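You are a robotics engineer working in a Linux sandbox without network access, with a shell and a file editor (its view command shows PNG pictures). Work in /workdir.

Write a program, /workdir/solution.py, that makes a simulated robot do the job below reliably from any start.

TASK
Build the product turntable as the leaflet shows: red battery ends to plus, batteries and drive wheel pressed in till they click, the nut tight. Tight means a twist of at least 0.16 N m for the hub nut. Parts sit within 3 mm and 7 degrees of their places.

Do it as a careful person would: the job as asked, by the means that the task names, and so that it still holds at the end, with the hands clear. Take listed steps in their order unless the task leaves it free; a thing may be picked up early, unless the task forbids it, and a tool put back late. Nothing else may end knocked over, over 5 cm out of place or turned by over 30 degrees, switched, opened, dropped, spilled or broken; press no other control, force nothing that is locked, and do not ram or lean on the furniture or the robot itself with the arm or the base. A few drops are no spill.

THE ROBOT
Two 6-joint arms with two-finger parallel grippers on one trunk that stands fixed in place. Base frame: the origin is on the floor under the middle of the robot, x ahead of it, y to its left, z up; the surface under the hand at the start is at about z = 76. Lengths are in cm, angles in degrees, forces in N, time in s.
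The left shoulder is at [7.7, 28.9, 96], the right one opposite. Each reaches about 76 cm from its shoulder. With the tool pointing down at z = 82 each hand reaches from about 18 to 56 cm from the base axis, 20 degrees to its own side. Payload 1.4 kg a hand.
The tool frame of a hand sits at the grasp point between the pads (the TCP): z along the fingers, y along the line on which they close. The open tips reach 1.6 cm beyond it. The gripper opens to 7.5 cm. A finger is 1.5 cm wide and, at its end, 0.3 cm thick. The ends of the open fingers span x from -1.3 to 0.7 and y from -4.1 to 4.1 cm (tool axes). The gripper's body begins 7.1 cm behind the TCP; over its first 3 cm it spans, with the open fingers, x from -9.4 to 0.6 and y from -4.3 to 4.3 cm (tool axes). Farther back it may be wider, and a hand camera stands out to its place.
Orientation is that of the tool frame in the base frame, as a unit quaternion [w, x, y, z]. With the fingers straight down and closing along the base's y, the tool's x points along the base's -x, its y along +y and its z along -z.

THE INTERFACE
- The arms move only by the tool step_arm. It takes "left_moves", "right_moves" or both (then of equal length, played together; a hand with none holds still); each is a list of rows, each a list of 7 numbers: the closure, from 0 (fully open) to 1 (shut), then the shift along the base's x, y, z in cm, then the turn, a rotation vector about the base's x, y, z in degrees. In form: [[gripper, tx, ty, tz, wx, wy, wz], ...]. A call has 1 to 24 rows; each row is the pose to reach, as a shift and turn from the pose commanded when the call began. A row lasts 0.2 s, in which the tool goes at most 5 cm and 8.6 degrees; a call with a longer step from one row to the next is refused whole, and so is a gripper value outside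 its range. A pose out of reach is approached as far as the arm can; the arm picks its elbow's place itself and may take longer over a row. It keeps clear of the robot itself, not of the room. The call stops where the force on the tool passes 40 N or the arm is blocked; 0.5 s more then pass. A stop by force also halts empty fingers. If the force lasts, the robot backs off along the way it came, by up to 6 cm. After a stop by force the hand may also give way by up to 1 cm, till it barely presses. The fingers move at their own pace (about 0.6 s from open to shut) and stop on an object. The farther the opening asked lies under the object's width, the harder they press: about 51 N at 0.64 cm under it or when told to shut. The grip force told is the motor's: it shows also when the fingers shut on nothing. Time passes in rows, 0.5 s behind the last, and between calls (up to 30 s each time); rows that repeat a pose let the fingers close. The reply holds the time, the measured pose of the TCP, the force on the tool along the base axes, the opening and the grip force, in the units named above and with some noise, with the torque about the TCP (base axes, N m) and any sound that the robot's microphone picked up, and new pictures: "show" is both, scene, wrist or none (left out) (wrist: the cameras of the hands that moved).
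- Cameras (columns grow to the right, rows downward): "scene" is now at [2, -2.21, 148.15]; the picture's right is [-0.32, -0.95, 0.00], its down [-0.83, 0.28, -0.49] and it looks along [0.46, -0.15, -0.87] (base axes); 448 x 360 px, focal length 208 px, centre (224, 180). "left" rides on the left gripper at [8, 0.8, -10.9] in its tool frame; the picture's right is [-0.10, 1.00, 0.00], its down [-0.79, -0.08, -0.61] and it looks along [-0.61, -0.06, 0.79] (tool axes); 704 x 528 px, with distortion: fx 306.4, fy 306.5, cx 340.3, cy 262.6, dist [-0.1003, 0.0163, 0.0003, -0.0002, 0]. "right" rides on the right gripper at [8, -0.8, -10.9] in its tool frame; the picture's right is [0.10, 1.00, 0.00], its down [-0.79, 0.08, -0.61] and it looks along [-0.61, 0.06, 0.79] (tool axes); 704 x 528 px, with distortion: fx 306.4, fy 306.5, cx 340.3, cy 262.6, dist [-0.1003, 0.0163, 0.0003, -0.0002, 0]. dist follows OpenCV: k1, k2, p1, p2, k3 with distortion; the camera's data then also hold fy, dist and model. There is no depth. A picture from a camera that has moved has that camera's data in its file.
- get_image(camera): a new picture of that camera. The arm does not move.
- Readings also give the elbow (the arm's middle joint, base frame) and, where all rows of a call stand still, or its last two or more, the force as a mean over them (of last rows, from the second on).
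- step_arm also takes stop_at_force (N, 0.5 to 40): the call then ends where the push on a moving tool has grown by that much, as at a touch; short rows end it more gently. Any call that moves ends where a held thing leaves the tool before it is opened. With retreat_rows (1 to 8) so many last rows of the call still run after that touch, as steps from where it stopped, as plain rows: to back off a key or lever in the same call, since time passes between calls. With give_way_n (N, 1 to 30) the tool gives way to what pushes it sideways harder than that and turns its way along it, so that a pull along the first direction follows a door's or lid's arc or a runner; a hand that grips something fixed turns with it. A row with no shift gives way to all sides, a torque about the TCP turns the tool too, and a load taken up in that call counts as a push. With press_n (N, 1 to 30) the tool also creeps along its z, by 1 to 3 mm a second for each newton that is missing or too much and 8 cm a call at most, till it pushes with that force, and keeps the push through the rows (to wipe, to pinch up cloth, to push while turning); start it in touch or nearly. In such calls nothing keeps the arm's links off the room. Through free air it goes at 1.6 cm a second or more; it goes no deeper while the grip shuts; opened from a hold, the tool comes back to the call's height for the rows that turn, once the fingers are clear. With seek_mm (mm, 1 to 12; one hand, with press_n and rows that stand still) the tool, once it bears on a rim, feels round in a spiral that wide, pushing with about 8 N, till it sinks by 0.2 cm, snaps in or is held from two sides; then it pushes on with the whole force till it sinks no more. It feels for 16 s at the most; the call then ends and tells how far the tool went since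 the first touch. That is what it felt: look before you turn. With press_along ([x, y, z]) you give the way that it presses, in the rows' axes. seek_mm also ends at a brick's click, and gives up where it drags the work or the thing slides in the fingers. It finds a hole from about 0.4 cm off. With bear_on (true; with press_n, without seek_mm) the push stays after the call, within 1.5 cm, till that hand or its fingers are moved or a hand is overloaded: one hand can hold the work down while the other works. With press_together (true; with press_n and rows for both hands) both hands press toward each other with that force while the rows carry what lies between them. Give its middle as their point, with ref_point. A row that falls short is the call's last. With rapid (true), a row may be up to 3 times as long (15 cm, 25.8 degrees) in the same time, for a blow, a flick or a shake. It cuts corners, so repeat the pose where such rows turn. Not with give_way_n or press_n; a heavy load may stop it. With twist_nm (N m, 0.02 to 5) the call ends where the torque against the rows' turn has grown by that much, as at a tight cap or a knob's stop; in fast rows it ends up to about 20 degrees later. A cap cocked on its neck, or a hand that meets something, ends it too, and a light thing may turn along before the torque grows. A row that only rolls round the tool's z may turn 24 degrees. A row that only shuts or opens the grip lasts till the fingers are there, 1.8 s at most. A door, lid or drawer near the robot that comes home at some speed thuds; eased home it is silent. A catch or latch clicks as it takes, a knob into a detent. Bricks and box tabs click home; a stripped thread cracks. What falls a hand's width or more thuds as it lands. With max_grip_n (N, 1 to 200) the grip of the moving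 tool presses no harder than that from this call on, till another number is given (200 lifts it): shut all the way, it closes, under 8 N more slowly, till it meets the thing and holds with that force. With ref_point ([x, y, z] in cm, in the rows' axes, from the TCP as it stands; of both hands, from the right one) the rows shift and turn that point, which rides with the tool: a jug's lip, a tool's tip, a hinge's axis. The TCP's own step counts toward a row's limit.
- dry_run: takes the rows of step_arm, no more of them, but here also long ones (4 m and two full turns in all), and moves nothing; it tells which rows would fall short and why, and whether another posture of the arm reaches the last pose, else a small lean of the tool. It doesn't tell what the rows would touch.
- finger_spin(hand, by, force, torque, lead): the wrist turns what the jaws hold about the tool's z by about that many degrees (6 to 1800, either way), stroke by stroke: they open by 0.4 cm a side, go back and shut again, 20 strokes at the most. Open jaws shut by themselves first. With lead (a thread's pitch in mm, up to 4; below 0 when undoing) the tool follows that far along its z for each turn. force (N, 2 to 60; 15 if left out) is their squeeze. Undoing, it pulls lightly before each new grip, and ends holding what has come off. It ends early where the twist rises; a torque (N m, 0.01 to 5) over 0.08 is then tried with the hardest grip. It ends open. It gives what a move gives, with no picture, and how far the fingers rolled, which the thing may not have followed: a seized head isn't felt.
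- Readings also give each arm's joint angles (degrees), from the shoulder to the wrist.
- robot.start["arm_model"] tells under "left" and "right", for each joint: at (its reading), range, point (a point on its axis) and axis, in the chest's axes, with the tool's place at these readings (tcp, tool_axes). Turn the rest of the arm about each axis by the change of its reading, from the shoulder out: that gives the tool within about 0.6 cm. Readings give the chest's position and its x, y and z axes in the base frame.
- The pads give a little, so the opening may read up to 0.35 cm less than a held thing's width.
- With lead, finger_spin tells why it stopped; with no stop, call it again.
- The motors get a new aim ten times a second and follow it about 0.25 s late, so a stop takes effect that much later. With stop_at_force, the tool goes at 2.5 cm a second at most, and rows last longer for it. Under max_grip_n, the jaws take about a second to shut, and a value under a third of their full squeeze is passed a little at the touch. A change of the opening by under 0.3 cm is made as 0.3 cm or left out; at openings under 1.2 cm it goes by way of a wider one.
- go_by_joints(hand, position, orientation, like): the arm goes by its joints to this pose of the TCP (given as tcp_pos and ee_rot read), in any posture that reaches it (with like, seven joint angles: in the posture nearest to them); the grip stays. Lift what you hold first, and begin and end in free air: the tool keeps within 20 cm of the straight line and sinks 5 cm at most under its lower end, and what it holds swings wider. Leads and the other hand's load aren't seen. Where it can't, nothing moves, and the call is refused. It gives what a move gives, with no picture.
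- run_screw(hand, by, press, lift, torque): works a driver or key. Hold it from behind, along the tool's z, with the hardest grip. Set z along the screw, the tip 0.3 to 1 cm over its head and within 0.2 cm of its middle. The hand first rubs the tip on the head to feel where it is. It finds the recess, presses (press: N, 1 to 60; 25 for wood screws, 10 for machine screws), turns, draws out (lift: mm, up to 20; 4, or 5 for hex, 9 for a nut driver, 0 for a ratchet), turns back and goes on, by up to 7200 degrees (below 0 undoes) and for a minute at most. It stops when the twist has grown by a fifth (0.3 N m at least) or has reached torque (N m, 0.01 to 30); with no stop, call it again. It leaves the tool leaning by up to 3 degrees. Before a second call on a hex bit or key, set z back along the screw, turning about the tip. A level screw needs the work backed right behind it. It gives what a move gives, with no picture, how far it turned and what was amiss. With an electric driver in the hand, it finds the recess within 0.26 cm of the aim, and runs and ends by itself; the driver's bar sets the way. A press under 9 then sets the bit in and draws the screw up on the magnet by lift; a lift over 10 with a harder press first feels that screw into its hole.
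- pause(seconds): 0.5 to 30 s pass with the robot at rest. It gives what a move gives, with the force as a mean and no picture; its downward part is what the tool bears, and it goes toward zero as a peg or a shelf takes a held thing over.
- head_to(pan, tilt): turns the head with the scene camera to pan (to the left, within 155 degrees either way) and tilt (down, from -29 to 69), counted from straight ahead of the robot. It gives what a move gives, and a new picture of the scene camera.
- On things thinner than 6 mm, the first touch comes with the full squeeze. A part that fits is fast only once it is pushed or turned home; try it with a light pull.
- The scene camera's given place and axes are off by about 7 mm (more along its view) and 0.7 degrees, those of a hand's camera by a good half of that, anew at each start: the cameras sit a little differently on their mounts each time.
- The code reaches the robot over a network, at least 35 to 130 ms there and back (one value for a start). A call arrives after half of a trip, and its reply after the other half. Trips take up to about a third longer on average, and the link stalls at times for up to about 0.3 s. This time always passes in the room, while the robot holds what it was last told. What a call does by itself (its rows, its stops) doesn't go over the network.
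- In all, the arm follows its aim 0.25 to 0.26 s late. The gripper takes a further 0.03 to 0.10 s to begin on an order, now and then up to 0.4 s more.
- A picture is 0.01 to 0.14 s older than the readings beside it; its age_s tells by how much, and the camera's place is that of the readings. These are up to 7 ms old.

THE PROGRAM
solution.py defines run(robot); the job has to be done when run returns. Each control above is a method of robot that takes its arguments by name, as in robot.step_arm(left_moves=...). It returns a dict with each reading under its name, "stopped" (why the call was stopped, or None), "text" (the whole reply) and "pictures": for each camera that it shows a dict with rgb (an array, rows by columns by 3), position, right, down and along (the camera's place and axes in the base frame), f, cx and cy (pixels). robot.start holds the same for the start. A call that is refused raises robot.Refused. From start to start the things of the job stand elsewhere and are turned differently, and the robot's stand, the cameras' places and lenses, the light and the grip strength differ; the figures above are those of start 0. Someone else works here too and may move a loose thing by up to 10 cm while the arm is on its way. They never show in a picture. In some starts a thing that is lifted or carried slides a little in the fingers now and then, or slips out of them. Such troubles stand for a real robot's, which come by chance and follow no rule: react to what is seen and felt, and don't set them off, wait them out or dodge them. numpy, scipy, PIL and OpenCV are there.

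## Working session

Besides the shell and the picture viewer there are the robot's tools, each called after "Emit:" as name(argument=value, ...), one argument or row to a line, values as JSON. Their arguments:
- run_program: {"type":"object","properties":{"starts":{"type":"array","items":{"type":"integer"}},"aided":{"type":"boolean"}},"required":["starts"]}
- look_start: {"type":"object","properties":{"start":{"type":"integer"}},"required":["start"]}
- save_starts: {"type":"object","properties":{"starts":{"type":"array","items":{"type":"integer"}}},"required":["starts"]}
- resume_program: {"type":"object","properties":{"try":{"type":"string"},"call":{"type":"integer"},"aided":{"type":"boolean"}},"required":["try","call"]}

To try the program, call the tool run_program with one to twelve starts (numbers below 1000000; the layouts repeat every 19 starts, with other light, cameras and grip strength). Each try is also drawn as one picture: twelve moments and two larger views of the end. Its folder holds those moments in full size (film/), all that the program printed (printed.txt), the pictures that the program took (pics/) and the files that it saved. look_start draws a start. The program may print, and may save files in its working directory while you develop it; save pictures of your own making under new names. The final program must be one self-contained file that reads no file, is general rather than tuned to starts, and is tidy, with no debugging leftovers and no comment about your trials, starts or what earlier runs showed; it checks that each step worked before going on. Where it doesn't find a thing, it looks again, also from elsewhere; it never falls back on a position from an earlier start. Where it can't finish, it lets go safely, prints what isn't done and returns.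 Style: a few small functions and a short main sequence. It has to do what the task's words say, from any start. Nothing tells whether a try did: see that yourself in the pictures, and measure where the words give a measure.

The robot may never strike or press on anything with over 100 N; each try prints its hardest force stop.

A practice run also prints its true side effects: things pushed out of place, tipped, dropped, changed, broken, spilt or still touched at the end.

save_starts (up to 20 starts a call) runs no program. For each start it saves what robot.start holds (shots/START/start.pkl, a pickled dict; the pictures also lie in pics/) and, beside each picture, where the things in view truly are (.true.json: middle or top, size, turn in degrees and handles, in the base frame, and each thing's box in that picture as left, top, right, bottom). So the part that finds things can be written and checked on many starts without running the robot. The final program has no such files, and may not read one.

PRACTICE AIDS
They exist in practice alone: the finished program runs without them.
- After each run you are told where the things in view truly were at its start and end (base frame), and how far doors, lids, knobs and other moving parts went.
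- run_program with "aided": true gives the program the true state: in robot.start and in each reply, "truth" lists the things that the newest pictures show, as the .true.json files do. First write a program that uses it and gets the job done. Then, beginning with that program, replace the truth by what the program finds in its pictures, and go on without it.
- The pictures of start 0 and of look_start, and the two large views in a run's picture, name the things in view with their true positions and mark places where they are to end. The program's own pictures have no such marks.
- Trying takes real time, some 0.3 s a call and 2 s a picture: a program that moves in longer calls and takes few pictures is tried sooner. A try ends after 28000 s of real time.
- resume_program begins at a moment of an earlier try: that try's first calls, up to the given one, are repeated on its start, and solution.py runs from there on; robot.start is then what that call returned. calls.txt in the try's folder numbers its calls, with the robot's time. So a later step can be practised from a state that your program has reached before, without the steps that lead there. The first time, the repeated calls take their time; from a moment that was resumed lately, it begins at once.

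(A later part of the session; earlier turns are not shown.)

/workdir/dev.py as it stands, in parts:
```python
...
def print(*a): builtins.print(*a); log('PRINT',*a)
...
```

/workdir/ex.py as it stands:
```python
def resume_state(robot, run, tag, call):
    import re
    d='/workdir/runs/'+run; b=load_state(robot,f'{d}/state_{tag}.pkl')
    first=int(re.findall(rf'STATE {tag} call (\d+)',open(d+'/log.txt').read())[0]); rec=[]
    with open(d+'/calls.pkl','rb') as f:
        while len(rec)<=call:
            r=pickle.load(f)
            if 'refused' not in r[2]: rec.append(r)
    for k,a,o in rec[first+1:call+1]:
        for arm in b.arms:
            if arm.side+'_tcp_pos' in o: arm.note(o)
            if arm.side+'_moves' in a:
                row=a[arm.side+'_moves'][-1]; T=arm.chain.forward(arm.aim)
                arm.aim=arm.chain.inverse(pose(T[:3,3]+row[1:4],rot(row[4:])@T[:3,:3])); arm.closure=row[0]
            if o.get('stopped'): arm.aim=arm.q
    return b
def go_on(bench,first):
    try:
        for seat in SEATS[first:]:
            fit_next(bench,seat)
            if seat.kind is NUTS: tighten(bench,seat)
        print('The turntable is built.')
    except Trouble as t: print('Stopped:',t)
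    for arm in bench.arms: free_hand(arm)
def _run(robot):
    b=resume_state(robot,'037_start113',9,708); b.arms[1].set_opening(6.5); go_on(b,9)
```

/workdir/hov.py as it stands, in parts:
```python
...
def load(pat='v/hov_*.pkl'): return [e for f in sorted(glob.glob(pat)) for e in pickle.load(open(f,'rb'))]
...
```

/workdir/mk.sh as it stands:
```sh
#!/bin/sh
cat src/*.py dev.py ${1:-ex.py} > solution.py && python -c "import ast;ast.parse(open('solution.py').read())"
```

View /workdir/runs/038_start113/film.png

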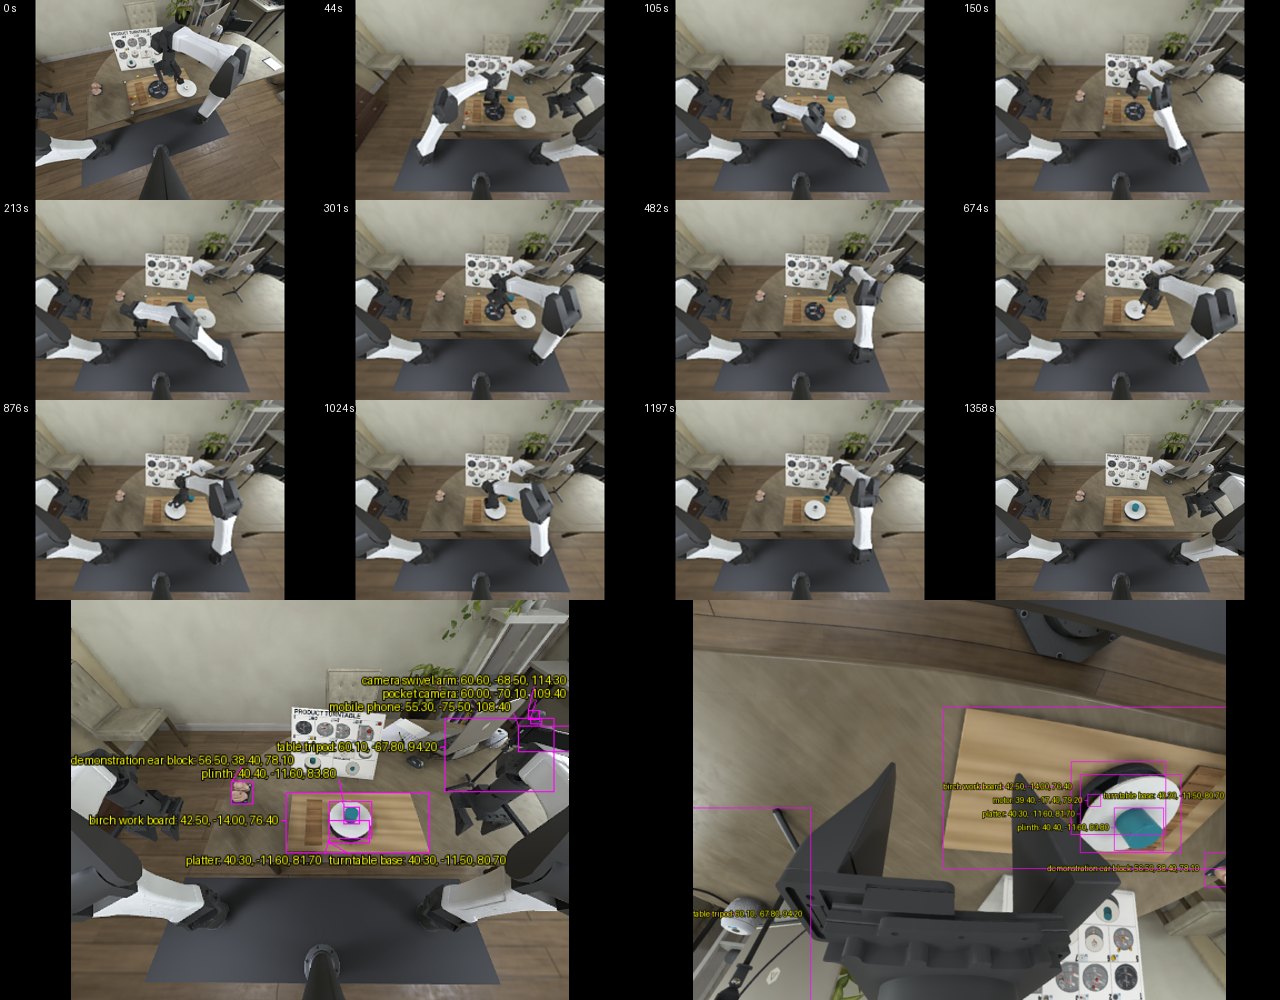

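```bash
cd /workdir; cut -c1-210 runs/038_start113/log.txt | grep -v "settled\|sink" | head -60; : > ex.py; ./mk.sh
```

```text
[1] STATE 9 call 1 cpu 1 wall 835
[3] inspect plinth []
[5] inspect plinth []
[7] inspect plinth []
[7] fused False False 0 []
[13] found plinth 3.86 [ 52.15 -25.45  79.11] [ 0.02 -0.   -1.  ]
[15] inspect plinth [(array([ 52.39, -25.45,  78.93]), array([ 0.01, -0.01, -1.  ]), 0.93), (array([ 52.39, -25.45,  78.95]), array([ 0.01, -0.01, -1.  ]), 0.93)]
[17] inspect plinth [(array([ 52.3 , -25.06,  78.72]), array([ 0.01,  0.02, -1.  ]), 0.98), (array([ 52.29, -25.06,  78.74]), array([ 0.01,  0.02, -1.  ]), 0.98)]
[17] readings [(179, np.float64(15.9)), (0, np.float64(13.8)), (179, np.float64(15.9)), (0, np.float64(13.9))]
[17] fused [ 52.24 -25.29  79.08] [ 0.01  0.01 -1.  ] 0.9 [([52.3, -23.6, 78.9], -165.0, 180)]
[17] plan plinth to 12 right grip 24 take 2.4 end 5.9 total 20.4 direct inf [53.22 -6.67 79.5 ] [0. 1. 0.]
[20] see_part 0.86 [-0.19  0.03 -0.17] 1.2
[23] see_part 0.8 [-0.02  0.07  0.04] 0.4
[27] at part [-0.02 -0.14  0.09 -0.14 -0.15 -0.16] [-4.7  0.8  0.9]
[28] width 5.15 5.4
[30] hold 0.94 [ 0.07  0.   -0.02  0.02 -1.32 -0.  ] [0.13 0.   1.57]
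[43] inspect plinth [(array([53.59, -6.94, 79.4 ]), array([-0.01,  1.  ,  0.04]), 0.76), (array([53.47, -6.91, 79.53]), array([0.  , 1.  , 0.04]), 0.76)]
[45] inspect plinth [(array([53.19, -6.7 , 79.58]), array([0.02, 1.  , 0.04]), 0.99), (array([53.19, -6.7 , 79.57]), array([0.02, 1.  , 0.04]), 0.99)]
[45] readings [(87, np.float64(13.7)), (90, np.float64(12.4)), (88, np.float64(13.7)), (89, np.float64(12.3))]
[45] fused [53.22 -6.81 79.7 ] [0.02 1.   0.03] 0.84 [([52.5, -5.2, 79.5], 1.0, 89)]
[45] plan plinth to 0 left grip 14 take 3.0 end 2.9 total 5.8 direct 5.8 [ 40.54 -12.91  83.85] [0. 0. 1.]
[49] see_part 1.0 [-0.22 -0.31 -0.38] 0.3
[51] see_part 1.0 [ 0.03 -0.04 -0.02] 0.5
[55] at part [ 0.11 -0.12  0.06  0.15  0.19 -0.  ] [-1.7  2.   0.2]
[56] width 5.28 5.4
[58] hold 0.75 [ 0.11  0.   -0.02 -0.05 -1.07 -0.  ] [-0.38  0.    1.63]
[60] hold 0.7 [-0.01 -0.   -0.    0.05  0.24 -0.  ] [-0.37 -0.    1.64]
[60] base 0.82 [-0.1   0.23  0.28  0.26  0.45 -0.02]
[63] hold 0.76 [-0.15 -0.   -0.1  -0.15  4.67  0.  ] [-0.36 -0.01  1.81]
[63] base 0.88 [-0.04  0.   -0.05 -0.28  0.24  0.  ]
[63] miss [-0.26 -0.2  -0.35] [-0.25 -4.56 -0.1 ] [(array([-0.07, -0.21, 10.5 ]), 1)]
[67] hold 0.86 [ 0.05 -0.   -0.05  0.06 -2.59 -0.  ] [-0.36 -0.    1.7 ]
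[67] base 0.88 [-0.2   0.17 -0.05 -0.42 -0.29  0.03]
[67] miss [ 0.23 -0.4  -0.07] [-0.27  2.2  -0.36] [(array([ 0.34, -0.25, 10.8 ]), 5)]
[81] hold 0.76 [-0.21 -0.02 -0.14 -0.14  5.28  0.  ] [-0.31 -0.02  1.91]
[81] base 0.95 [ 0.09 -0.02 -0.08  0.51  0.26 -0.05]
[81] peck 0 plinth aim [-0.01 -0.01] at [-0.14  0.33 -0.15] chance 0.98 err [ 0.04 -0.1   0.1 ] ray [-0.13  0.27 -0.95] [(array([0.08, 0.11, 7.1 ]), 2)]
[85] base 1.0 [ 0.16 -0.2   0.2   0.16 -0.18 -0.09]
[85] confirm 0.81 [-0.02  0.06 -0.14] [0.32 0.02 0.  ] [(array([0.08, 0.11, 7.  ]), 0)]
[85] PRINT The turntable is built.
```

Emit:
run_program(
  starts=[114,115,116,117,118,119,120,121,122,123,124,132],
  aided=true,
)

```text
start 114: the program ran to its end; ended at 1134 s after 723 calls; force stops 0; side effects: none; picture: runs/039_start114/film.png
truly, at the start (base frame, cm): turntable base middle [41.5, -11.7, 80.7], turned -91.0 degrees; roller middle [29.9, 8.8, 77.8], turned -118.0 degrees; roller middle [36.4, 0.4, 78.4], turned -101.0 degrees; roller middle [43.0, 1.8, 78.5], turned 127.0 degrees; motor middle [44.8, 13.9, 78.4], turned -25.0 degrees; platter middle [38.0, -41.4, 78.2], turned 21.0 degrees; plinth middle [54.5, -5.6, 78.9], turned 80.0 degrees; battery middle [55.4, -23.7, 77.5], turned 148.0 degrees; battery middle [55.0, -13.6, 77.5], turned 97.0 degrees; drive wheel middle [40.2, 10.5, 77.3], turned 69.0 degrees; hub nut middle [51.3, 13.9, 77.5], turned -80.0 degrees; birch work board middle [43.4, -14.0, 76.4], turned -91.0 degrees; ribbed parts board middle [42.6, 3.3, 77.2], turned -91.0 degrees; demonstration ear block middle [56.5, 38.4, 78.1], turned -90.0 degrees
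truly, at the end (base frame, cm): turntable base middle [41.3, -11.8, 80.7], turned -97.0 degrees; motor middle [40.7, -17.7, 79.2], turned 12.0 degrees; platter middle [41.3, -11.8, 81.7], turned 6.0 degrees; plinth middle [41.3, -11.8, 83.8], turned -93.0 degrees; hub nut middle [41.3, -11.8, 84.1], turned 45.0 degrees; demonstration ear block middle [56.5, 38.4, 78.1], turned -90.0 degrees; birch work board middle [43.4, -14.0, 76.4], turned -91.0 degrees; table tripod middle [60.1, -67.7, 94.2], turned -90.0 degrees; mobile phone middle [55.3, -75.4, 108.4], turned -112.0 degrees; pocket camera middle [60.0, -70.1, 109.4], turned -112.0 degrees
truly, parts that move: right mouse button slides from 0 (shut) to 1 (open) mm: -0 at the start, -0 to -0 on the way, -0 at the end; mouse wheel turns from 0 (shut) to 360 (open) degrees: -0 at the start, -0 to -0 on the way, -0 at the end
The turntable is built.

start 115: the program ran to its end; ended at 985 s after 638 calls; force stops 0; side effects: none; picture: runs/039_start115/film.png
truly, at the start (base frame, cm): turntable base middle [30.7, -9.4, 80.7], turned 77.0 degrees; roller middle [54.2, -14.7, 76.9], turned -163.0 degrees; roller middle [35.2, 12.4, 77.8], turned 112.0 degrees; roller middle [36.7, 6.1, 78.4], turned 87.0 degrees; motor middle [47.7, 15.1, 78.4], turned 77.0 degrees; platter middle [34.3, -30.7, 78.2], turned -179.0 degrees; plinth middle [51.4, -21.5, 78.9], turned 88.0 degrees; battery middle [34.0, 18.8, 77.3], turned 107.0 degrees; battery middle [41.7, 5.0, 78.3], turned -70.0 degrees; drive wheel middle [39.9, 15.1, 77.3], turned 142.0 degrees; hub nut middle [47.6, -1.9, 77.5], turned 108.0 degrees; birch work board middle [37.2, -10.2, 76.4], turned -90.0 degrees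; ribbed parts board middle [36.2, 7.1, 77.2], turned -90.0 degrees; demonstration ear block middle [51.5, 43.4, 78.1], turned -90.0 degrees; turntable leaflet middle [70.4, 4.5, 89.3], turned -78.0 degrees
truly, at the end (base frame, cm): turntable base middle [30.7, -9.4, 80.7], turned 75.0 degrees; platter middle [30.7, -9.4, 81.7], turned 117.0 degrees; plinth middle [30.6, -9.4, 83.8], turned 1.0 degrees; hub nut middle [30.7, -9.4, 84.1], turned 89.0 degrees; demonstration ear block middle [51.5, 43.4, 78.1], turned -90.0 degrees; table tripod middle [55.1, -62.7, 94.2], turned -90.0 degrees; mobile phone middle [50.3, -70.4, 108.4], turned -112.0 degrees; pocket camera middle [55.0, -65.1, 109.4], turned -112.0 degrees; camera swivel arm middle [55.6, -63.5, 114.3], turned to -0.0 degrees (shut -90.0, open 90.0); camera head middle [55.3, -64.5, 114.6], turned to -0.0 degrees (shut -45.0, open 45.0); birch work board middle [37.2, -10.2, 76.4], turned -90.0 degrees; camera cable middle [66.4, -58.1, 89.2]
truly, parts that move: camera swivel arm turns from -90 (shut) to 90 (open) degrees: -0 at the start, -0 to -0 on the way, -0 at the end; right mouse button slides from 0 (shut) to 1 (open) mm: -0 at the start, -0 to -0 on the way, -0 at the end; camera head turns from -45 (shut) to 45 (open) degrees: -0 at the start, -0 to -0 on the way, -0 at the end; mouse wheel turns from 0 (shut) to 360 (open) degrees: -0 at the start, -0 to -0 on the way, -0 at the end; left mouse button slides from 0 (shut) to 1 (open) mm: -0 at the start, -0 to -0 on the way, -0 at the end; ear plug case lid turns from 0 (shut) to 170 (open) degrees: 26 at the start, 26 to 26 on the way, 26 at the end
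The turntable is built.

start 116: the program ran to its end; ended at 1054 s after 629 calls; force stops 0; side effects: none; picture: runs/039_start116/film.png
truly, at the start (base frame, cm): turntable base middle [40.5, -4.4, 80.7], turned -90.0 degrees; roller middle [46.6, 17.3, 77.8], turned 163.0 degrees; roller middle [39.1, 7.6, 78.6], turned -1.0 degrees; roller middle [37.6, 11.2, 78.4], turned -88.0 degrees; motor middle [28.4, -4.0, 78.4], turned 11.0 degrees; platter middle [38.0, -29.4, 78.2], turned 12.0 degrees; plinth middle [58.7, -17.7, 78.6], turned 13.0 degrees; battery middle [51.6, 12.0, 78.3], turned 162.0 degrees; battery middle [56.0, -0.6, 77.5], turned -51.0 degrees; drive wheel middle [41.2, 18.7, 77.3], turned -90.0 degrees; hub nut middle [27.1, 8.4, 77.1], turned -14.0 degrees; birch work board middle [42.5, -6.7, 76.4], turned -90.0 degrees; ribbed parts board middle [41.7, 10.6, 77.2], turned -90.0 degrees; demonstration ear block middle [56.5, 48.4, 78.1], turned -90.0 degrees
truly, at the end (base frame, cm): turntable base middle [40.9, -4.8, 80.7], turned -103.0 degrees; motor middle [39.6, -10.6, 79.2], turned -91.0 degrees; platter middle [40.9, -4.8, 81.7], turned -32.0 degrees; plinth middle [40.9, -4.9, 83.8], turned -114.0 degrees; hub nut middle [40.9, -4.8, 84.1], turned 176.0 degrees; table tripod middle [60.1, -57.8, 94.2], turned -90.0 degrees; demonstration ear block middle [56.5, 48.4, 78.1], turned -90.0 degrees; mobile phone middle [55.3, -65.5, 108.4], turned -112.0 degrees; pocket camera middle [60.0, -60.1, 109.4], turned -112.0 degrees; camera swivel arm middle [60.6, -58.5, 114.3], turned to -0.0 degrees (shut -90.0, open 90.0); camera head middle [60.3, -59.6, 114.6], turned to -0.0 degrees (shut -45.0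, open 45.0); ribbed parts board middle [41.7, 10.6, 77.2], turned -90.0 degrees
truly, parts that move: camera head turns from -45 (shut) to 45 (open) degrees: -0 at the start, -0 to -0 on the way, -0 at the end; camera swivel arm turns from -90 (shut) to 90 (open) degrees: -0 at the start, -0 to -0 on the way, -0 at the end; right mouse button slides from 0 (shut) to 1 (open) mm: -0 at the start, -0 to -0 on the way, -0 at the end; mouse wheel turns from 0 (shut) to 360 (open) degrees: -0 at the start, -0 to -0 on the way, -0 at the end; ear plug case lid turns from 0 (shut) to 170 (open) degrees: 26 at the start, 26 to 26 on the way, 26 at the end; left mouse button slides from 0 (shut) to 1 (open) mm: -0 at the start, -0 to -0 on the way, -0 at the end
The turntable is built.

start 117: the program ran to its end; ended at 1831 s after 1390 calls; force stops 0; side effects: none; picture: runs/039_start117/film.png
truly, at the start (base frame, cm): turntable base middle [41.8, -16.1, 80.7], turned -169.0 degrees; roller middle [59.0, -13.9, 77.8], turned -65.0 degrees; roller middle [50.7, 9.1, 77.7], turned 172.0 degrees; roller middle [42.3, -6.7, 77.8], turned -2.0 degrees; motor middle [29.7, -2.0, 77.2], turned 86.0 degrees; platter middle [43.1, -41.1, 78.2], turned -112.0 degrees; plinth middle [61.8, -27.4, 78.9], turned 143.0 degrees; battery middle [59.9, -6.0, 77.5], turned 150.0 degrees; battery middle [38.9, 13.1, 77.5], turned -168.0 degrees; drive wheel middle [46.0, 11.3, 77.3], turned -90.0 degrees; birch work board middle [47.5, -14.0, 76.4], turned -90.0 degrees; ribbed parts board middle [46.5, 3.2, 77.2], turned -90.0 degrees; demonstration ear block middle [61.5, 38.4, 78.1], turned -90.0 degrees
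truly, at the end (base frame, cm): turntable base middle [42.0, -16.1, 80.7], turned -179.0 degrees; motor middle [36.0, -16.3, 79.2], turned -114.0 degrees; platter middle [42.0, -16.2, 81.7], turned -154.0 degrees; plinth middle [42.0, -16.2, 83.8], turned 10.0 degrees; hub nut middle [42.0, -16.1, 84.1], turned 81.0 degrees; demonstration ear block middle [61.5, 38.4, 78.1], turned -90.0 degrees
truly, parts that move: right mouse button slides from 0 (shut) to 1 (open) mm: -0 at the start, -0 to -0 on the way, -0 at the end; mouse wheel turns from 0 (shut) to 360 (open) degrees: -0 at the start, -0 to -0 on the way, -0 at the end; camera head turns from -45 (shut) to 45 (open) degrees: -0 at the start, -0 to -0 on the way, -0 at the end; left mouse button slides from 0 (shut) to 1 (open) mm: -0 at the start, -0 to -0 on the way, -0 at the end; delete key slides from 0 (shut) to 1 (open) mm: -0 at the start, -0 to -0 on the way, -0 at the end
Trying again: the platter doesn't go into its place.
Trying again: the hub nut isn't where it was.
The turntable is built.

start 118: the program ran to its end; ended at 1593 s after 954 calls; force stops 0; side effects: none; picture: runs/039_start118/film.png
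truly, at the start (base frame, cm): turntable base middle [50.6, 1.5, 80.7], turned -91.0 degrees; roller middle [39.2, 23.1, 77.8], turned 163.0 degrees; roller middle [45.4, 16.6, 78.4], turned -94.0 degrees; roller middle [52.7, 10.8, 77.7], turned 144.0 degrees; motor middle [34.9, 1.8, 77.2], turned -92.0 degrees; platter middle [50.4, -24.4, 78.2], turned -173.0 degrees; plinth middle [68.4, -1.9, 78.7], turned -75.0 degrees; battery middle [67.8, 10.8, 77.3], turned 167.0 degrees; battery middle [57.3, 22.1, 77.5], turned -160.0 degrees; drive wheel middle [47.9, 24.3, 77.3], turned -177.0 degrees; hub nut middle [62.6, 27.0, 77.5], turned -121.0 degrees; ribbed parts board middle [51.7, 16.5, 77.2], turned -91.0 degrees; birch work board middle [52.5, -0.8, 76.4], turned -91.0 degrees
truly, at the end (base frame, cm): turntable base middle [50.6, 1.6, 80.7], turned -94.0 degrees; motor middle [50.2, -4.3, 79.2], turned 64.0 degrees; platter middle [50.6, 1.6, 81.7], turned -151.0 degrees; plinth middle [50.6, 1.7, 83.8], turned -57.0 degrees; mobile phone middle [65.3, -60.5, 108.4], turned -112.0 degrees; ribbed parts board middle [52.2, 16.4, 77.2], turned -90.0 degrees; table tripod middle [70.1, -52.8, 94.2], turned -90.0 degrees
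truly, parts that move: right mouse button slides from 0 (shut) to 1 (open) mm: -0 at the start, -0 to -0 on the way, -0 at the end; mouse wheel turns from 0 (shut) to 360 (open) degrees: -0 at the start, -0 to -0 on the way, -0 at the end; camera swivel arm turns from -90 (shut) to 90 (open) degrees: -0 at the start, -0 to -0 on the way, -0 at the end; camera head turns from -45 (shut) to 45 (open) degrees: -0 at the start, -0 to -0 on the way, -0 at the end; left mouse button slides from 0 (shut) to 1 (open) mm: -0 at the start, -0 to -0 on the way, -0 at the end
Trying again: the roller is held askew.
The turntable is built.

start 119: the program ran to its end; ended at 1031 s after 662 calls; force stops 0; side effects: none; picture: runs/039_start119/film.png
truly, at the start (base frame, cm): turntable base middle [36.2, -13.2, 80.7], turned -90.0 degrees; roller middle [21.5, 3.9, 76.9], turned 38.0 degrees; roller middle [40.5, -0.8, 78.5], turned 4.0 degrees; roller middle [36.9, 7.4, 77.7], turned 170.0 degrees; motor middle [23.9, -12.9, 78.4], turned 27.0 degrees; platter middle [36.6, -41.7, 78.2], turned 170.0 degrees; plinth middle [51.7, -25.6, 78.9], turned 46.0 degrees; battery middle [50.2, 5.0, 77.5], turned -54.0 degrees; battery middle [48.5, -11.6, 77.5], turned -75.0 degrees; drive wheel middle [36.7, 9.9, 77.3], turned -90.0 degrees; hub nut middle [50.9, 11.6, 77.5], turned 123.0 degrees; birch work board middle [38.2, -15.4, 76.4], turned -90.0 degrees; demonstration ear block middle [51.5, 38.4, 78.1], turned -90.0 degrees; ribbed parts board middle [37.2, 1.8, 77.2], turned -90.0 degrees; turntable leaflet middle [72.0, -13.8, 89.3], turned -82.0 degrees
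truly, at the end (base frame, cm): turntable base middle [36.2, -13.2, 80.7], turned -93.0 degrees; motor middle [35.9, -19.1, 79.2], turned -110.0 degrees; platter middle [36.2, -13.2, 81.7], turned -151.0 degrees; plinth middle [36.1, -13.2, 83.8], turned 35.0 degrees; hub nut middle [36.2, -13.2, 84.1], turned -107.0 degrees; demonstration ear block middle [51.5, 38.4, 78.1], turned -90.0 degrees; table tripod middle [55.1, -67.8, 94.2], turned -90.0 degrees; birch work board middle [38.2, -15.4, 76.4], turned -90.0 degrees; mobile phone middle [50.3, -75.5, 108.4], turned -112.0 degrees; camera cable middle [66.4, -63.1, 89.2]
truly, parts that move: right mouse button slides from 0 (shut) to 1 (open) mm: -0 at the start, -0 to -0 on the way, -0 at the end; mouse wheel turns from 0 (shut) to 360 (open) degrees: -0 at the start, -0 to -0 on the way, -0 at the end
The turntable is built.

start 120: the program ran to its end; ended at 1224 s after 759 calls; force stops 0; side effects: none; picture: runs/039_start120/film.png
truly, at the start (base frame, cm): turntable base middle [45.4, -1.7, 80.7], turned -85.0 degrees; roller middle [60.3, 12.0, 77.8], turned -47.0 degrees; roller middle [45.7, 11.0, 78.5], turned 68.0 degrees; roller middle [49.3, 13.1, 78.6], turned -113.0 degrees; motor middle [59.1, 18.4, 78.4], turned -172.0 degrees; platter middle [43.4, -26.8, 78.2], turned 97.0 degrees; plinth middle [60.5, -13.7, 78.9], turned 132.0 degrees; battery middle [34.6, -7.3, 77.5], turned 88.0 degrees; battery middle [47.3, -12.9, 77.5], turned -3.0 degrees; drive wheel middle [43.9, 21.4, 77.3], turned -85.0 degrees; hub nut middle [58.2, 24.8, 77.5], turned -24.0 degrees; ribbed parts board middle [45.1, 13.3, 77.2], turned -85.0 degrees; birch work board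 middle [47.5, -3.8, 76.4], turned -85.0 degrees
truly, at the end (base frame, cm): turntable base middle [45.2, -1.7, 80.7], turned -90.0 degrees; motor middle [45.2, -7.7, 79.2], turned 154.0 degrees; platter middle [45.2, -1.7, 81.7], turned -20.0 degrees; plinth middle [45.3, -1.7, 83.8], turned 9.0 degrees; hub nut middle [45.2, -1.7, 84.1], turned -66.0 degrees; demonstration ear block middle [61.5, 48.4, 78.1], turned -90.0 degrees; ribbed parts board middle [45.1, 13.4, 77.2], turned -85.0 degrees; mobile phone middle [60.3, -65.5, 108.4], turned -112.0 degrees; table tripod middle [65.1, -57.8, 94.2], turned -90.0 degrees; pocket camera middle [65.0, -60.1, 109.4], turned -112.0 degrees
truly, parts that move: right mouse button slides from 0 (shut) to 1 (open) mm: -0 at the start, -0 to -0 on the way, -0 at the end; mouse wheel turns from 0 (shut) to 360 (open) degrees: -0 at the start, -0 to -0 on the way, -0 at the end; camera swivel arm turns from -90 (shut) to 90 (open) degrees: -0 at the start, -0 to -0 on the way, -0 at the end; ear plug case lid turns from 0 (shut) to 170 (open) degrees: 26 at the start, 26 to 26 on the way, 26 at the end; left mouse button slides from 0 (shut) to 1 (open) mm: -0 at the start, -0 to -0 on the way, -0 at the end
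The turntable is built.

start 121: the program ran to its end; ended at 1089 s after 713 calls; force stops 0; side effects: none; picture: runs/039_start121/film.png
truly, at the start (base frame, cm): turntable base middle [35.5, -11.8, 80.7], turned -90.0 degrees; roller middle [23.3, -1.0, 77.8], turned 17.0 degrees; roller middle [30.1, 11.6, 77.8], turned -156.0 degrees; roller middle [40.7, 4.3, 78.6], turned 40.0 degrees; motor middle [50.8, 11.6, 78.4], turned -14.0 degrees; platter middle [47.1, -36.0, 78.2], turned 169.0 degrees; plinth middle [47.5, -21.8, 78.9], turned -90.0 degrees; battery middle [50.8, -12.8, 77.5], turned -64.0 degrees; battery middle [44.5, 0.5, 78.3], turned 13.0 degrees; drive wheel middle [36.0, 11.3, 77.3], turned -90.0 degrees; hub nut middle [23.8, -9.7, 77.5], turned -16.0 degrees; birch work board middle [37.5, -14.0, 76.4], turned -90.0 degrees; ribbed parts board middle [36.5, 3.2, 77.2], turned -90.0 degrees; demonstration ear block middle [51.5, 38.4, 78.1], turned -90.0 degrees; turntable leaflet middle [72.0, 2.3, 89.3], turned -104.0 degrees
truly, at the end (base frame, cm): turntable base middle [35.5, -11.7, 80.7], turned -91.0 degrees; roller middle [30.2, -14.5, 80.2], turned 27.0 degrees; roller middle [40.8, -14.7, 80.2], turned 151.0 degrees; roller middle [35.6, -5.8, 80.2], turned 89.0 degrees; motor middle [35.3, -17.7, 79.2], turned -65.0 degrees; platter middle [35.5, -11.7, 81.7], turned -173.0 degrees; plinth middle [35.4, -11.7, 83.8], turned -91.0 degrees; battery middle [38.2, -10.6, 78.8], turned -91.0 degrees; battery middle [32.8, -10.5, 78.8], turned -91.0 degrees; drive wheel middle [35.3, -17.7, 80.5], turned 47.0 degrees; hub nut middle [35.5, -11.7, 84.1], turned -98.0 degrees; demonstration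 ear block middle [51.5, 38.4, 78.1], turned -90.0 degrees; table tripod middle [55.1, -67.8, 94.2], turned -90.0 degrees; birch work board middle [37.5, -14.0, 76.4], turned -90.0 degrees; pocket camera middle [55.0, -70.1, 109.4], turned -112.0 degrees; mobile phone middle [50.3, -75.5, 108.4], turned -112.0 degrees
truly, parts that move: right mouse button slides from 0 (shut) to 1 (open) mm: -0 at the start, -0 to -0 on the way, -0 at the end; camera swivel arm turns from -90 (shut) to 90 (open) degrees: -0 at the start, -0 to -0 on the way, -0 at the end; camera head turns from -45 (shut) to 45 (open) degrees: -0 at the start, -0 to -0 on the way, -0 at the end; mouse wheel turns from 0 (shut) to 360 (open) degrees: -0 at the start, -0 to -0 on the way, -0 at the end; left mouse button slides from 0 (shut) to 1 (open) mm: -0 at the start, -0 to -0 on the way, -0 at the end
Trying again: the hub nut is held askew.
The turntable is built.

start 122: the program ran to its end; ended at 1299 s after 781 calls; force stops 0; side effects: none; picture: runs/039_start122/film.png
truly, at the start (base frame, cm): turntable base middle [45.4, -7.4, 80.7], turned -90.0 degrees; roller middle [56.2, -12.8, 77.8], turned -75.0 degrees; roller middle [41.1, 15.5, 77.8], turned 1.0 degrees; roller middle [47.0, 10.2, 78.4], turned -83.0 degrees; motor middle [41.7, 17.8, 78.4], turned -94.0 degrees; platter middle [38.8, -30.9, 78.2], turned 22.0 degrees; plinth middle [31.1, -12.5, 78.6], turned 98.0 degrees; battery middle [53.2, 0.1, 77.5], turned 16.0 degrees; drive wheel middle [50.0, 16.4, 77.3], turned 172.0 degrees; hub nut middle [61.6, 8.2, 77.5], turned -37.0 degrees; ribbed parts board middle [46.5, 7.6, 77.2], turned -90.0 degrees; birch work board middle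 [47.3, -9.7, 76.4], turned -90.0 degrees; table tripod middle [65.1, -62.7, 94.2], turned -90.0 degrees; mobile phone middle [60.3, -70.4, 108.4], turned -112.0 degrees
truly, at the end (base frame, cm): turntable base middle [45.3, -7.0, 80.7], turned -94.0 degrees; motor middle [44.9, -13.0, 79.2], turned -19.0 degrees; platter middle [45.3, -7.0, 81.7], turned 1.0 degrees; plinth middle [45.3, -7.1, 83.8], turned -142.0 degrees; hub nut middle [45.3, -7.0, 84.1], turned 62.0 degrees; demonstration ear block middle [61.5, 43.4, 78.1], turned -90.0 degrees; table tripod middle [65.1, -62.7, 94.2], turned -90.0 degrees; mobile phone middle [60.3, -70.4, 108.4], turned -112.0 degrees; pocket camera middle [65.0, -65.1, 109.4], turned -112.0 degrees
truly, parts that move: right mouse button slides from 0 (shut) to 1 (open) mm: -0 at the start, -0 to -0 on the way, -0 at the end; left mouse button slides from 0 (shut) to 1 (open) mm: -0 at the start, -0 to -0 on the way, -0 at the end; ear plug case lid turns from 0 (shut) to 170 (open) degrees: 26 at the start, 26 to 26 on the way, 26 at the end; mouse wheel turns from 0 (shut) to 360 (open) degrees: -0 at the start, -0 to -0 on the way, -0 at the end
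Trying again: the left arm doesn't get to its aim.
The turntable is built.

start 123: the program ran to its end; ended at 1147 s after 681 calls; force stops 0; side effects: none; picture: runs/039_start123/film.png
truly, at the start (base frame, cm): turntable base middle [36.4, -0.7, 80.7], turned -174.0 degrees; roller middle [28.5, 21.1, 77.8], turned -59.0 degrees; roller middle [39.8, 17.1, 78.4], turned -130.0 degrees; roller middle [42.4, 12.6, 78.5], turned -117.0 degrees; motor middle [52.6, 24.8, 78.4], turned -92.0 degrees; platter middle [44.3, -25.0, 78.2], turned 15.0 degrees; plinth middle [57.9, -5.5, 78.9], turned -129.0 degrees; battery middle [56.1, 17.1, 77.5], turned -49.0 degrees; battery middle [34.2, 8.3, 77.5], turned 6.0 degrees; drive wheel middle [42.8, 22.6, 77.3], turned -175.0 degrees; hub nut middle [55.8, 7.3, 77.5], turned -120.0 degrees; birch work board middle [44.4, -2.2, 76.4], turned -84.0 degrees; ribbed parts board middle [41.7, 14.8, 77.2], turned -84.0 degrees
truly, at the end (base frame, cm): turntable base middle [36.5, -0.6, 80.7], turned 179.0 degrees; motor middle [30.5, -0.5, 79.2], turned 108.0 degrees; platter middle [36.5, -0.5, 81.7], turned -28.0 degrees; plinth middle [36.6, -0.5, 83.8], turned 120.0 degrees; hub nut middle [36.5, -0.6, 84.1], turned -150.0 degrees; mobile phone middle [55.3, -60.5, 108.4], turned -112.0 degrees; table tripod middle [60.1, -52.8, 94.2], turned -90.0 degrees; pocket camera middle [60.0, -55.1, 109.4], turned -112.0 degrees; demonstration ear block middle [56.5, 53.4, 78.1], turned -90.0 degrees; camera swivel arm middle [60.6, -53.5, 114.3], turned to -0.0 degrees (shut -90.0, open 90.0); camera head middle [60.3, -54.6, 114.6], turned to -0.0 degrees (shut -45.0, open 45.0);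 ribbed parts board middle [41.7, 14.8, 77.2], turned -84.0 degrees
truly, parts that move: camera swivel arm turns from -90 (shut) to 90 (open) degrees: -0 at the start, -0 to -0 on the way, -0 at the end; right mouse button slides from 0 (shut) to 1 (open) mm: -0 at the start, -0 to -0 on the way, -0 at the end; mouse wheel turns from 0 (shut) to 360 (open) degrees: -0 at the start, -0 to -0 on the way, -0 at the end; left mouse button slides from 0 (shut) to 1 (open) mm: -0 at the start, -0 to -0 on the way, -0 at the end; camera head turns from -45 (shut) to 45 (open) degrees: -0 at the start, -0 to -0 on the way, -0 at the end
The turntable is built.

start 124: the program ran to its end; ended at 1713 s after 1050 calls; force stops 1, the hardest at 40 N; side effects: none; picture: runs/039_start124/film.png
truly, at the start (base frame, cm): turntable base middle [51.8, 2.8, 80.7], turned -86.0 degrees; roller middle [68.7, 18.1, 76.9], turned 80.0 degrees; roller middle [51.2, 13.2, 77.7], turned -17.0 degrees; roller middle [55.6, 24.5, 77.8], turned -50.0 degrees; motor middle [46.3, 31.5, 77.2], turned 2.0 degrees; platter middle [46.5, -23.6, 78.2], turned -43.0 degrees; plinth middle [66.7, -9.6, 78.9], turned -8.0 degrees; battery middle [38.5, 2.2, 77.3], turned 19.0 degrees; battery middle [66.6, 4.0, 77.5], turned 31.0 degrees; drive wheel middle [50.8, 25.9, 77.3], turned -86.0 degrees; hub nut middle [37.9, 9.4, 76.9], turned 70.0 degrees; ribbed parts board middle [51.9, 17.8, 77.2], turned -86.0 degrees; birch work board middle [54.0, 0.7, 76.4], turned -86.0 degrees
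truly, at the end (base frame, cm): turntable base middle [51.8, 3.0, 80.7], turned -88.0 degrees; motor middle [52.1, -3.0, 79.2], turned 64.0 degrees; platter middle [51.8, 3.0, 81.7], turned 140.0 degrees; plinth middle [52.0, 2.9, 83.8], turned -42.0 degrees; hub nut middle [51.8, 3.0, 84.1], turned -48.0 degrees; ribbed parts board middle [51.9, 17.8, 77.2], turned -86.0 degrees; mobile phone middle [65.3, -60.4, 108.4], turned -112.0 degrees
truly, parts that move: right mouse button slides from 0 (shut) to 1 (open) mm: -0 at the start, -0 to -0 on the way, -0 at the end; mouse wheel turns from 0 (shut) to 360 (open) degrees: -0 at the start, -0 to -0 on the way, -0 at the end; left mouse button slides from 0 (shut) to 1 (open) mm: -0 at the start, -0 to -0 on the way, -0 at the end; camera head turns from -45 (shut) to 45 (open) degrees: -0 at the start, -0 to -0 on the way, -0 at the end; ear plug case lid turns from 0 (shut) to 170 (open) degrees: 26 at the start, 26 to 26 on the way, 26 at the end; pen button slides from 0 (shut) to 5 (open) mm: -0 at the start, -0 to -0 on the way, -0 at the end
Trying again: the right arm was stopped: stopped in row 9 (right hand): the held thing left the tool; the commanded pose is now the measured one.
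Trying again: the left arm was stopped: stopped in row 5 (left hand): the arm was blocked; the commanded pose is now the measured one.
Trying again: the left arm doesn't get to its aim.
Trying again: the left arm doesn't get to its aim.
Trying again: the left arm doesn't get to its aim.
Trying again: the left arm doesn't get to its aim.
Trying again: the left arm doesn't get to its aim.
The turntable is built.

start 132: the program ran to its end; ended at 1145 s after 726 calls; force stops 0; side effects: none; picture: runs/039_start132/film.png
truly, at the start (base frame, cm): turntable base middle [40.5, -11.8, 80.7], turned -90.0 degrees; roller middle [59.3, 2.2, 77.0], turned 91.0 degrees; roller middle [36.2, -3.1, 77.8], turned -171.0 degrees; roller middle [39.5, 8.6, 77.7], turned -178.0 degrees; motor middle [26.7, 13.0, 78.0], turned 123.0 degrees; platter middle [34.6, -35.1, 78.2], turned 35.0 degrees; plinth middle [52.8, -27.3, 78.9], turned -53.0 degrees; battery middle [33.1, 11.8, 77.5], turned 112.0 degrees; battery middle [54.9, -14.2, 77.5], turned -129.0 degrees; drive wheel middle [39.0, 12.1, 77.3], turned 1.0 degrees; hub nut middle [56.6, 14.8, 77.1], turned 105.0 degrees; birch work board middle [42.5, -14.0, 76.4], turned -90.0 degrees; ribbed parts board middle [41.5, 3.2, 77.2], turned -90.0 degrees; demonstration ear block middle [56.5, 38.4, 78.1], turned -90.0 degrees
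truly, at the end (base frame, cm): turntable base middle [40.4, -11.7, 80.7], turned -91.0 degrees; motor middle [40.3, -17.6, 79.2], turned 26.0 degrees; platter middle [40.4, -11.7, 81.7], turned 69.0 degrees; plinth middle [40.4, -11.8, 83.8], turned -75.0 degrees; hub nut middle [40.4, -11.7, 84.1], turned -154.0 degrees; demonstration ear block middle [56.5, 38.4, 78.1], turned -90.0 degrees; birch work board middle [42.5, -14.0, 76.4], turned -90.0 degrees; table tripod middle [60.1, -67.8, 94.2], turned -90.0 degrees; mobile phone middle [55.3, -75.5, 108.4], turned -112.0 degrees; pocket camera middle [60.0, -70.1, 109.4], turned -112.0 degrees; camera swivel arm middle [60.6, -68.5, 114.3], turned to -0.0 degrees (shut -90.0, open 90.0)
truly, parts that move: right mouse button slides from 0 (shut) to 1 (open) mm: -0 at the start, -0 to -0 on the way, -0 at the end; mouse wheel turns from 0 (shut) to 360 (open) degrees: -0 at the start, -0 to -0 on the way, -0 at the end; camera swivel arm turns from -90 (shut) to 90 (open) degrees: -0 at the start, -0 to -0 on the way, -0 at the end; left mouse button slides from 0 (shut) to 1 (open) mm: -0 at the start, -0 to -0 on the way, -0 at the end
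Trying again: the left arm was stopped: stopped in row 4 (left hand): the held thing left the tool; the commanded pose is now the measured one.
The turntable is built.
```

```bash
cd /workdir; cat > end.py <<'EOF'
import pickle,sys,glob,numpy as np
from scipy.spatial.transform import Rotation as Ro
np.set_printoptions(suppress=True,precision=2,linewidth=200)
def hd(a): return np.array([np.cos(np.radians(a)),np.sin(np.radians(a)),0])
NOM={'battery':[(np.array([-1.2,y,1.95]),0) for y in (2.71,-2.71)],'motor':[(np.array([5.98,0,2.4]),None)],'drive wheel':[(np.array([5.98,0,3.7]),None)],
 'roller':[(hd(a)*6.01+[0,0,3.4],a) for a in (61.9,180,-61.9)],'platter':[(np.array([0,0,4.9]),None)],'hub nut':[(np.array([0,0,7.28]),None)],'plinth':[(np.array([0,0,7.02]),None)]}
for g in sys.argv[1:]:
  for d in sorted(glob.glob('runs/'+g)):
    last={}; n=-1
    with open(d+'/calls.pkl','rb') as f:
        while True:
            try: k,a,o=pickle.load(f)
            except EOFError: break
            if 'refused' in o: continue
            n+=1
            tr=o.get('truth')
            if not tr: continue
            B=[t for t in tr if t['name']=='turntable base']
            if not B: continue
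            B=B[0]; R=Ro.from_euler('z',B['yaw'],degrees=True).as_matrix()
            for t in tr:
                if t['name'] in NOM:
                    p=R.T@(np.array(t['centre'])-B['centre'])+[0,0,3.9]
                    for i,(q,y) in enumerate(NOM[t['name']]):
                        if np.linalg.norm(p-q)<2:
                            dy=None if y is None or t.get('yaw') is None else ((t['yaw']-B['yaw']-y+90)%180-90 if t['name']=='roller' else (t['yaw']-B['yaw']+180)%360-180)
                            last[t['name'],i]=(n,p-q,t.get('tilt'),dy)
    s=d[5:]+f' n={n} '
    for name in NOM:
        for i in range(len(NOM[name])):
            if (name,i) not in last: s+=f'| {name[:4]}{i} MISSING '; continue
            c,e,t,dy=last[name,i]
            s+=f'| {name[:4]} {np.linalg.norm(e)*10:.1f}'+(f' y{dy:.0f}' if dy is not None else f' t{t}')+f' @{c} '
    print(s)
EOF
python3 end.py '039_*'
```

```text
039_start114 n=723 | batt 0.5 y-1 @366 | batt 1.5 y-1 @366 | moto 1.3 t0 @723 | driv 1.3 t0 @723 | roll 0.7 y0 @366 | roll 0.1 y0 @366 | roll 0.3 y-0 @366 | plat 0.0 t0 @723 | hub  0.2 t0 @723 | plin 0.2 t0 @723 
039_start115 n=638 | batt 0.8 y0 @638 | batt 0.8 y0 @638 | moto 0.9 t0 @638 | driv 0.9 t0 @638 | roll 0.6 y0 @346 | roll 0.7 y-2 @346 | roll 0.7 y-0 @309 | plat 0.0 t0 @638 | hub  0.2 t0 @638 | plin 1.0 t0 @638 
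039_start116 n=629 | batt 0.8 y0 @629 | batt 0.9 y0 @629 | moto 0.5 t0 @629 | driv 0.5 t0 @629 | roll 0.6 y-1 @591 | roll 1.1 y0 @336 | roll 1.2 y-1 @629 | plat 0.0 t0 @629 | hub  0.2 t0 @629 | plin 1.0 t0 @629 
039_start117 n=1390 | batt 0.7 y0 @1390 | batt 0.6 y0 @1059 | moto 1.0 t0 @1390 | driv 0.9 t0 @744 | roll 0.6 y0 @744 | roll 1.1 y0 @1042 | roll 1.6 y-0 @965 | plat 1.0 t0 @1390 | hub  0.2 t0 @1390 | plin 1.0 t0 @1390 
039_start118 n=954 | batt 0.5 y0 @954 | batt 0.5 y0 @547 | moto 0.7 t0 @954 | driv 0.7 t0 @954 | roll 0.9 y0 @880 | roll 1.0 y0 @954 | roll 1.2 y-1 @547 | plat 0.0 t0 @954 | hub  0.2 t0 @954 | plin 1.0 t0 @954 
039_start119 n=662 | batt 1.0 y0 @662 | batt 0.9 y0 @662 | moto 0.7 t0 @662 | driv 0.7 t0 @662 | roll 0.7 y0 @333 | roll 1.5 y0 @368 | roll 0.8 y-0 @662 | plat 0.0 t0 @662 | hub  0.2 t0 @662 | plin 1.0 t0 @662 
039_start120 n=759 | batt 0.5 y0 @759 | batt 0.5 y-1 @759 | moto 0.2 t0 @759 | driv 0.2 t0 @759 | roll 0.5 y0 @452 | roll 0.8 y1 @454 | roll 0.9 y-0 @452 | plat 0.0 t0 @759 | hub  0.2 t0 @759 | plin 1.0 t0 @759 
039_start121 n=713 | batt 0.8 y0 @713 | batt 0.7 y0 @713 | moto 1.0 t0 @713 | driv 1.0 t0 @713 | roll 0.9 y0 @713 | roll 1.1 y0 @713 | roll 0.8 y-0 @713 | plat 0.0 t0 @713 | hub  0.2 t0 @713 | plin 1.0 t0 @713 
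039_start122 n=781 | batt 0.5 y-1 @447 | batt 0.5 y0 @445 | moto 0.4 t0 @781 | driv 0.2 t0 @445 | roll 0.3 y0 @445 | roll 1.0 y0 @502 | roll 1.0 y-0 @445 | plat 0.0 t0 @781 | hub  0.2 t0 @781 | plin 1.0 t0 @781 
039_start123 n=681 | batt 0.8 y0 @681 | batt 0.7 y0 @681 | moto 0.2 t0 @681 | driv 0.2 t0 @681 | roll 0.6 y0 @681 | roll 1.1 y0 @681 | roll 0.6 y-0 @681 | plat 1.0 t0 @681 | hub  0.2 t0 @681 | plin 1.4 t0 @681 
039_start124 n=1050 | batt 0.6 y1 @1050 | batt 0.5 y0 @671 | moto 0.9 t0 @1050 | driv 0.9 t0 @983 | roll 1.0 y0 @671 | roll 0.2 y0 @671 | roll 0.1 y-0 @671 | plat 0.0 t0 @1050 | hub  0.2 t0 @1050 | plin 2.2 t0 @1050 
039_start132 n=726 | batt 0.8 y0 @726 | batt 0.7 y0 @726 | moto 0.8 t0 @726 | driv 0.8 t0 @726 | roll 0.3 y0 @389 | roll 1.3 y0 @428 | roll 0.3 y-0 @389 | plat 0.0 t0 @726 | hub  0.2 t0 @726 | plin 1.0 t0 @726 
```

```bash
cd /workdir; for d in runs/039_*; do echo $d $(grep STATE $d/log.txt | tail -1) pecks: $(grep -o "peck [0-9]* [a-z ]* aim" $d/log.txt | awk '{print $3}' | sort | uniq -c | awk '{printf "%s:%s ",$2,$1}'); done; grep -n "PRINT" runs/039_start124/log.txt runs/039_start117/log.txt runs/039_start122/log.txt | cut -c1-170
```

```text
runs/039_start114 [650] STATE 9 call 650 cpu 146 wall 1650 pecks: battery:3 drive:1 hub:3 motor:2 platter:1 plinth:4 roller:3
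runs/039_start115 [590] STATE 9 call 590 cpu 143 wall 1541 pecks: battery:2 drive:1 hub:3 motor:1 platter:2 plinth:2 roller:3
runs/039_start116 [584] STATE 9 call 584 cpu 183 wall 1651 pecks: battery:3 drive:1 hub:1 motor:1 platter:2 plinth:1 roller:3
runs/039_start117 [1331] STATE 9 call 1331 cpu 294 wall 2591 pecks: battery:2 drive:1 hub:1 motor:1 platter:67 plinth:3 roller:3
runs/039_start118 [852] STATE 9 call 852 cpu 266 wall 2079 pecks: battery:3 drive:1 hub:1 motor:2 platter:1 plinth:1 roller:3
runs/039_start119 [606] STATE 9 call 606 cpu 156 wall 1617 pecks: battery:2 drive:1 hub:1 motor:1 platter:2 plinth:3 roller:3
runs/039_start120 [715] STATE 9 call 715 cpu 201 wall 1867 pecks: battery:2 drive:1 hub:3 motor:1 platter:9 plinth:1 roller:3
runs/039_start121 [645] STATE 9 call 645 cpu 142 wall 1634 pecks: battery:2 drive:1 hub:3 motor:1 platter:4 plinth:4 roller:3
runs/039_start122 [738] STATE 9 call 738 cpu 207 wall 1969 pecks: battery:2 drive:4 hub:2 motor:1 platter:4 plinth:1 roller:3
runs/039_start123 [638] STATE 9 call 638 cpu 185 wall 1707 pecks: battery:2 drive:1 hub:3 motor:1 platter:1 plinth:1 roller:3
runs/039_start124 [975] STATE 9 call 975 cpu 281 wall 2198 pecks: battery:2 drive:2 hub:3 motor:2 platter:1 plinth:1 roller:4
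runs/039_start132 [679] STATE 9 call 679 cpu 173 wall 1726 pecks: battery:3 drive:1 hub:1 motor:2 platter:2 plinth:2 roller:3
runs/039_start124/log.txt:129:[173] PRINT Trying again: the right arm was stopped: stopped in row 9 (right hand): the held thing left the tool; the commanded pose is now 
runs/039_start124/log.txt:215:[265] PRINT Trying again: the left arm was stopped: stopped in row 5 (left hand): the arm was blocked; the commanded pose is now the measure
runs/039_start124/log.txt:231:[296] PRINT Trying again: the left arm doesn't get to its aim.
runs/039_start124/log.txt:278:[379] PRINT Trying again: the left arm doesn't get to its aim.
runs/039_start124/log.txt:286:[396] PRINT Trying again: the left arm doesn't get to its aim.
runs/039_start124/log.txt:294:[412] PRINT Trying again: the left arm doesn't get to its aim.
runs/039_start124/log.txt:302:[428] PRINT Trying again: the left arm doesn't get to its aim.
runs/039_start124/log.txt:792:[1049] PRINT The turntable is built.
runs/039_start117/log.txt:631:[727] PRINT Trying again: the platter doesn't go into its place.
runs/039_start117/log.txt:902:[1049] PRINT Trying again: the hub nut isn't where it was.
runs/039_start117/log.txt:1148:[1389] PRINT The turntable is built.
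runs/039_start122/log.txt:413:[484] PRINT Trying again: the left arm doesn't get to its aim.
runs/039_start122/log.txt:635:[780] PRINT The turntable is built.
```

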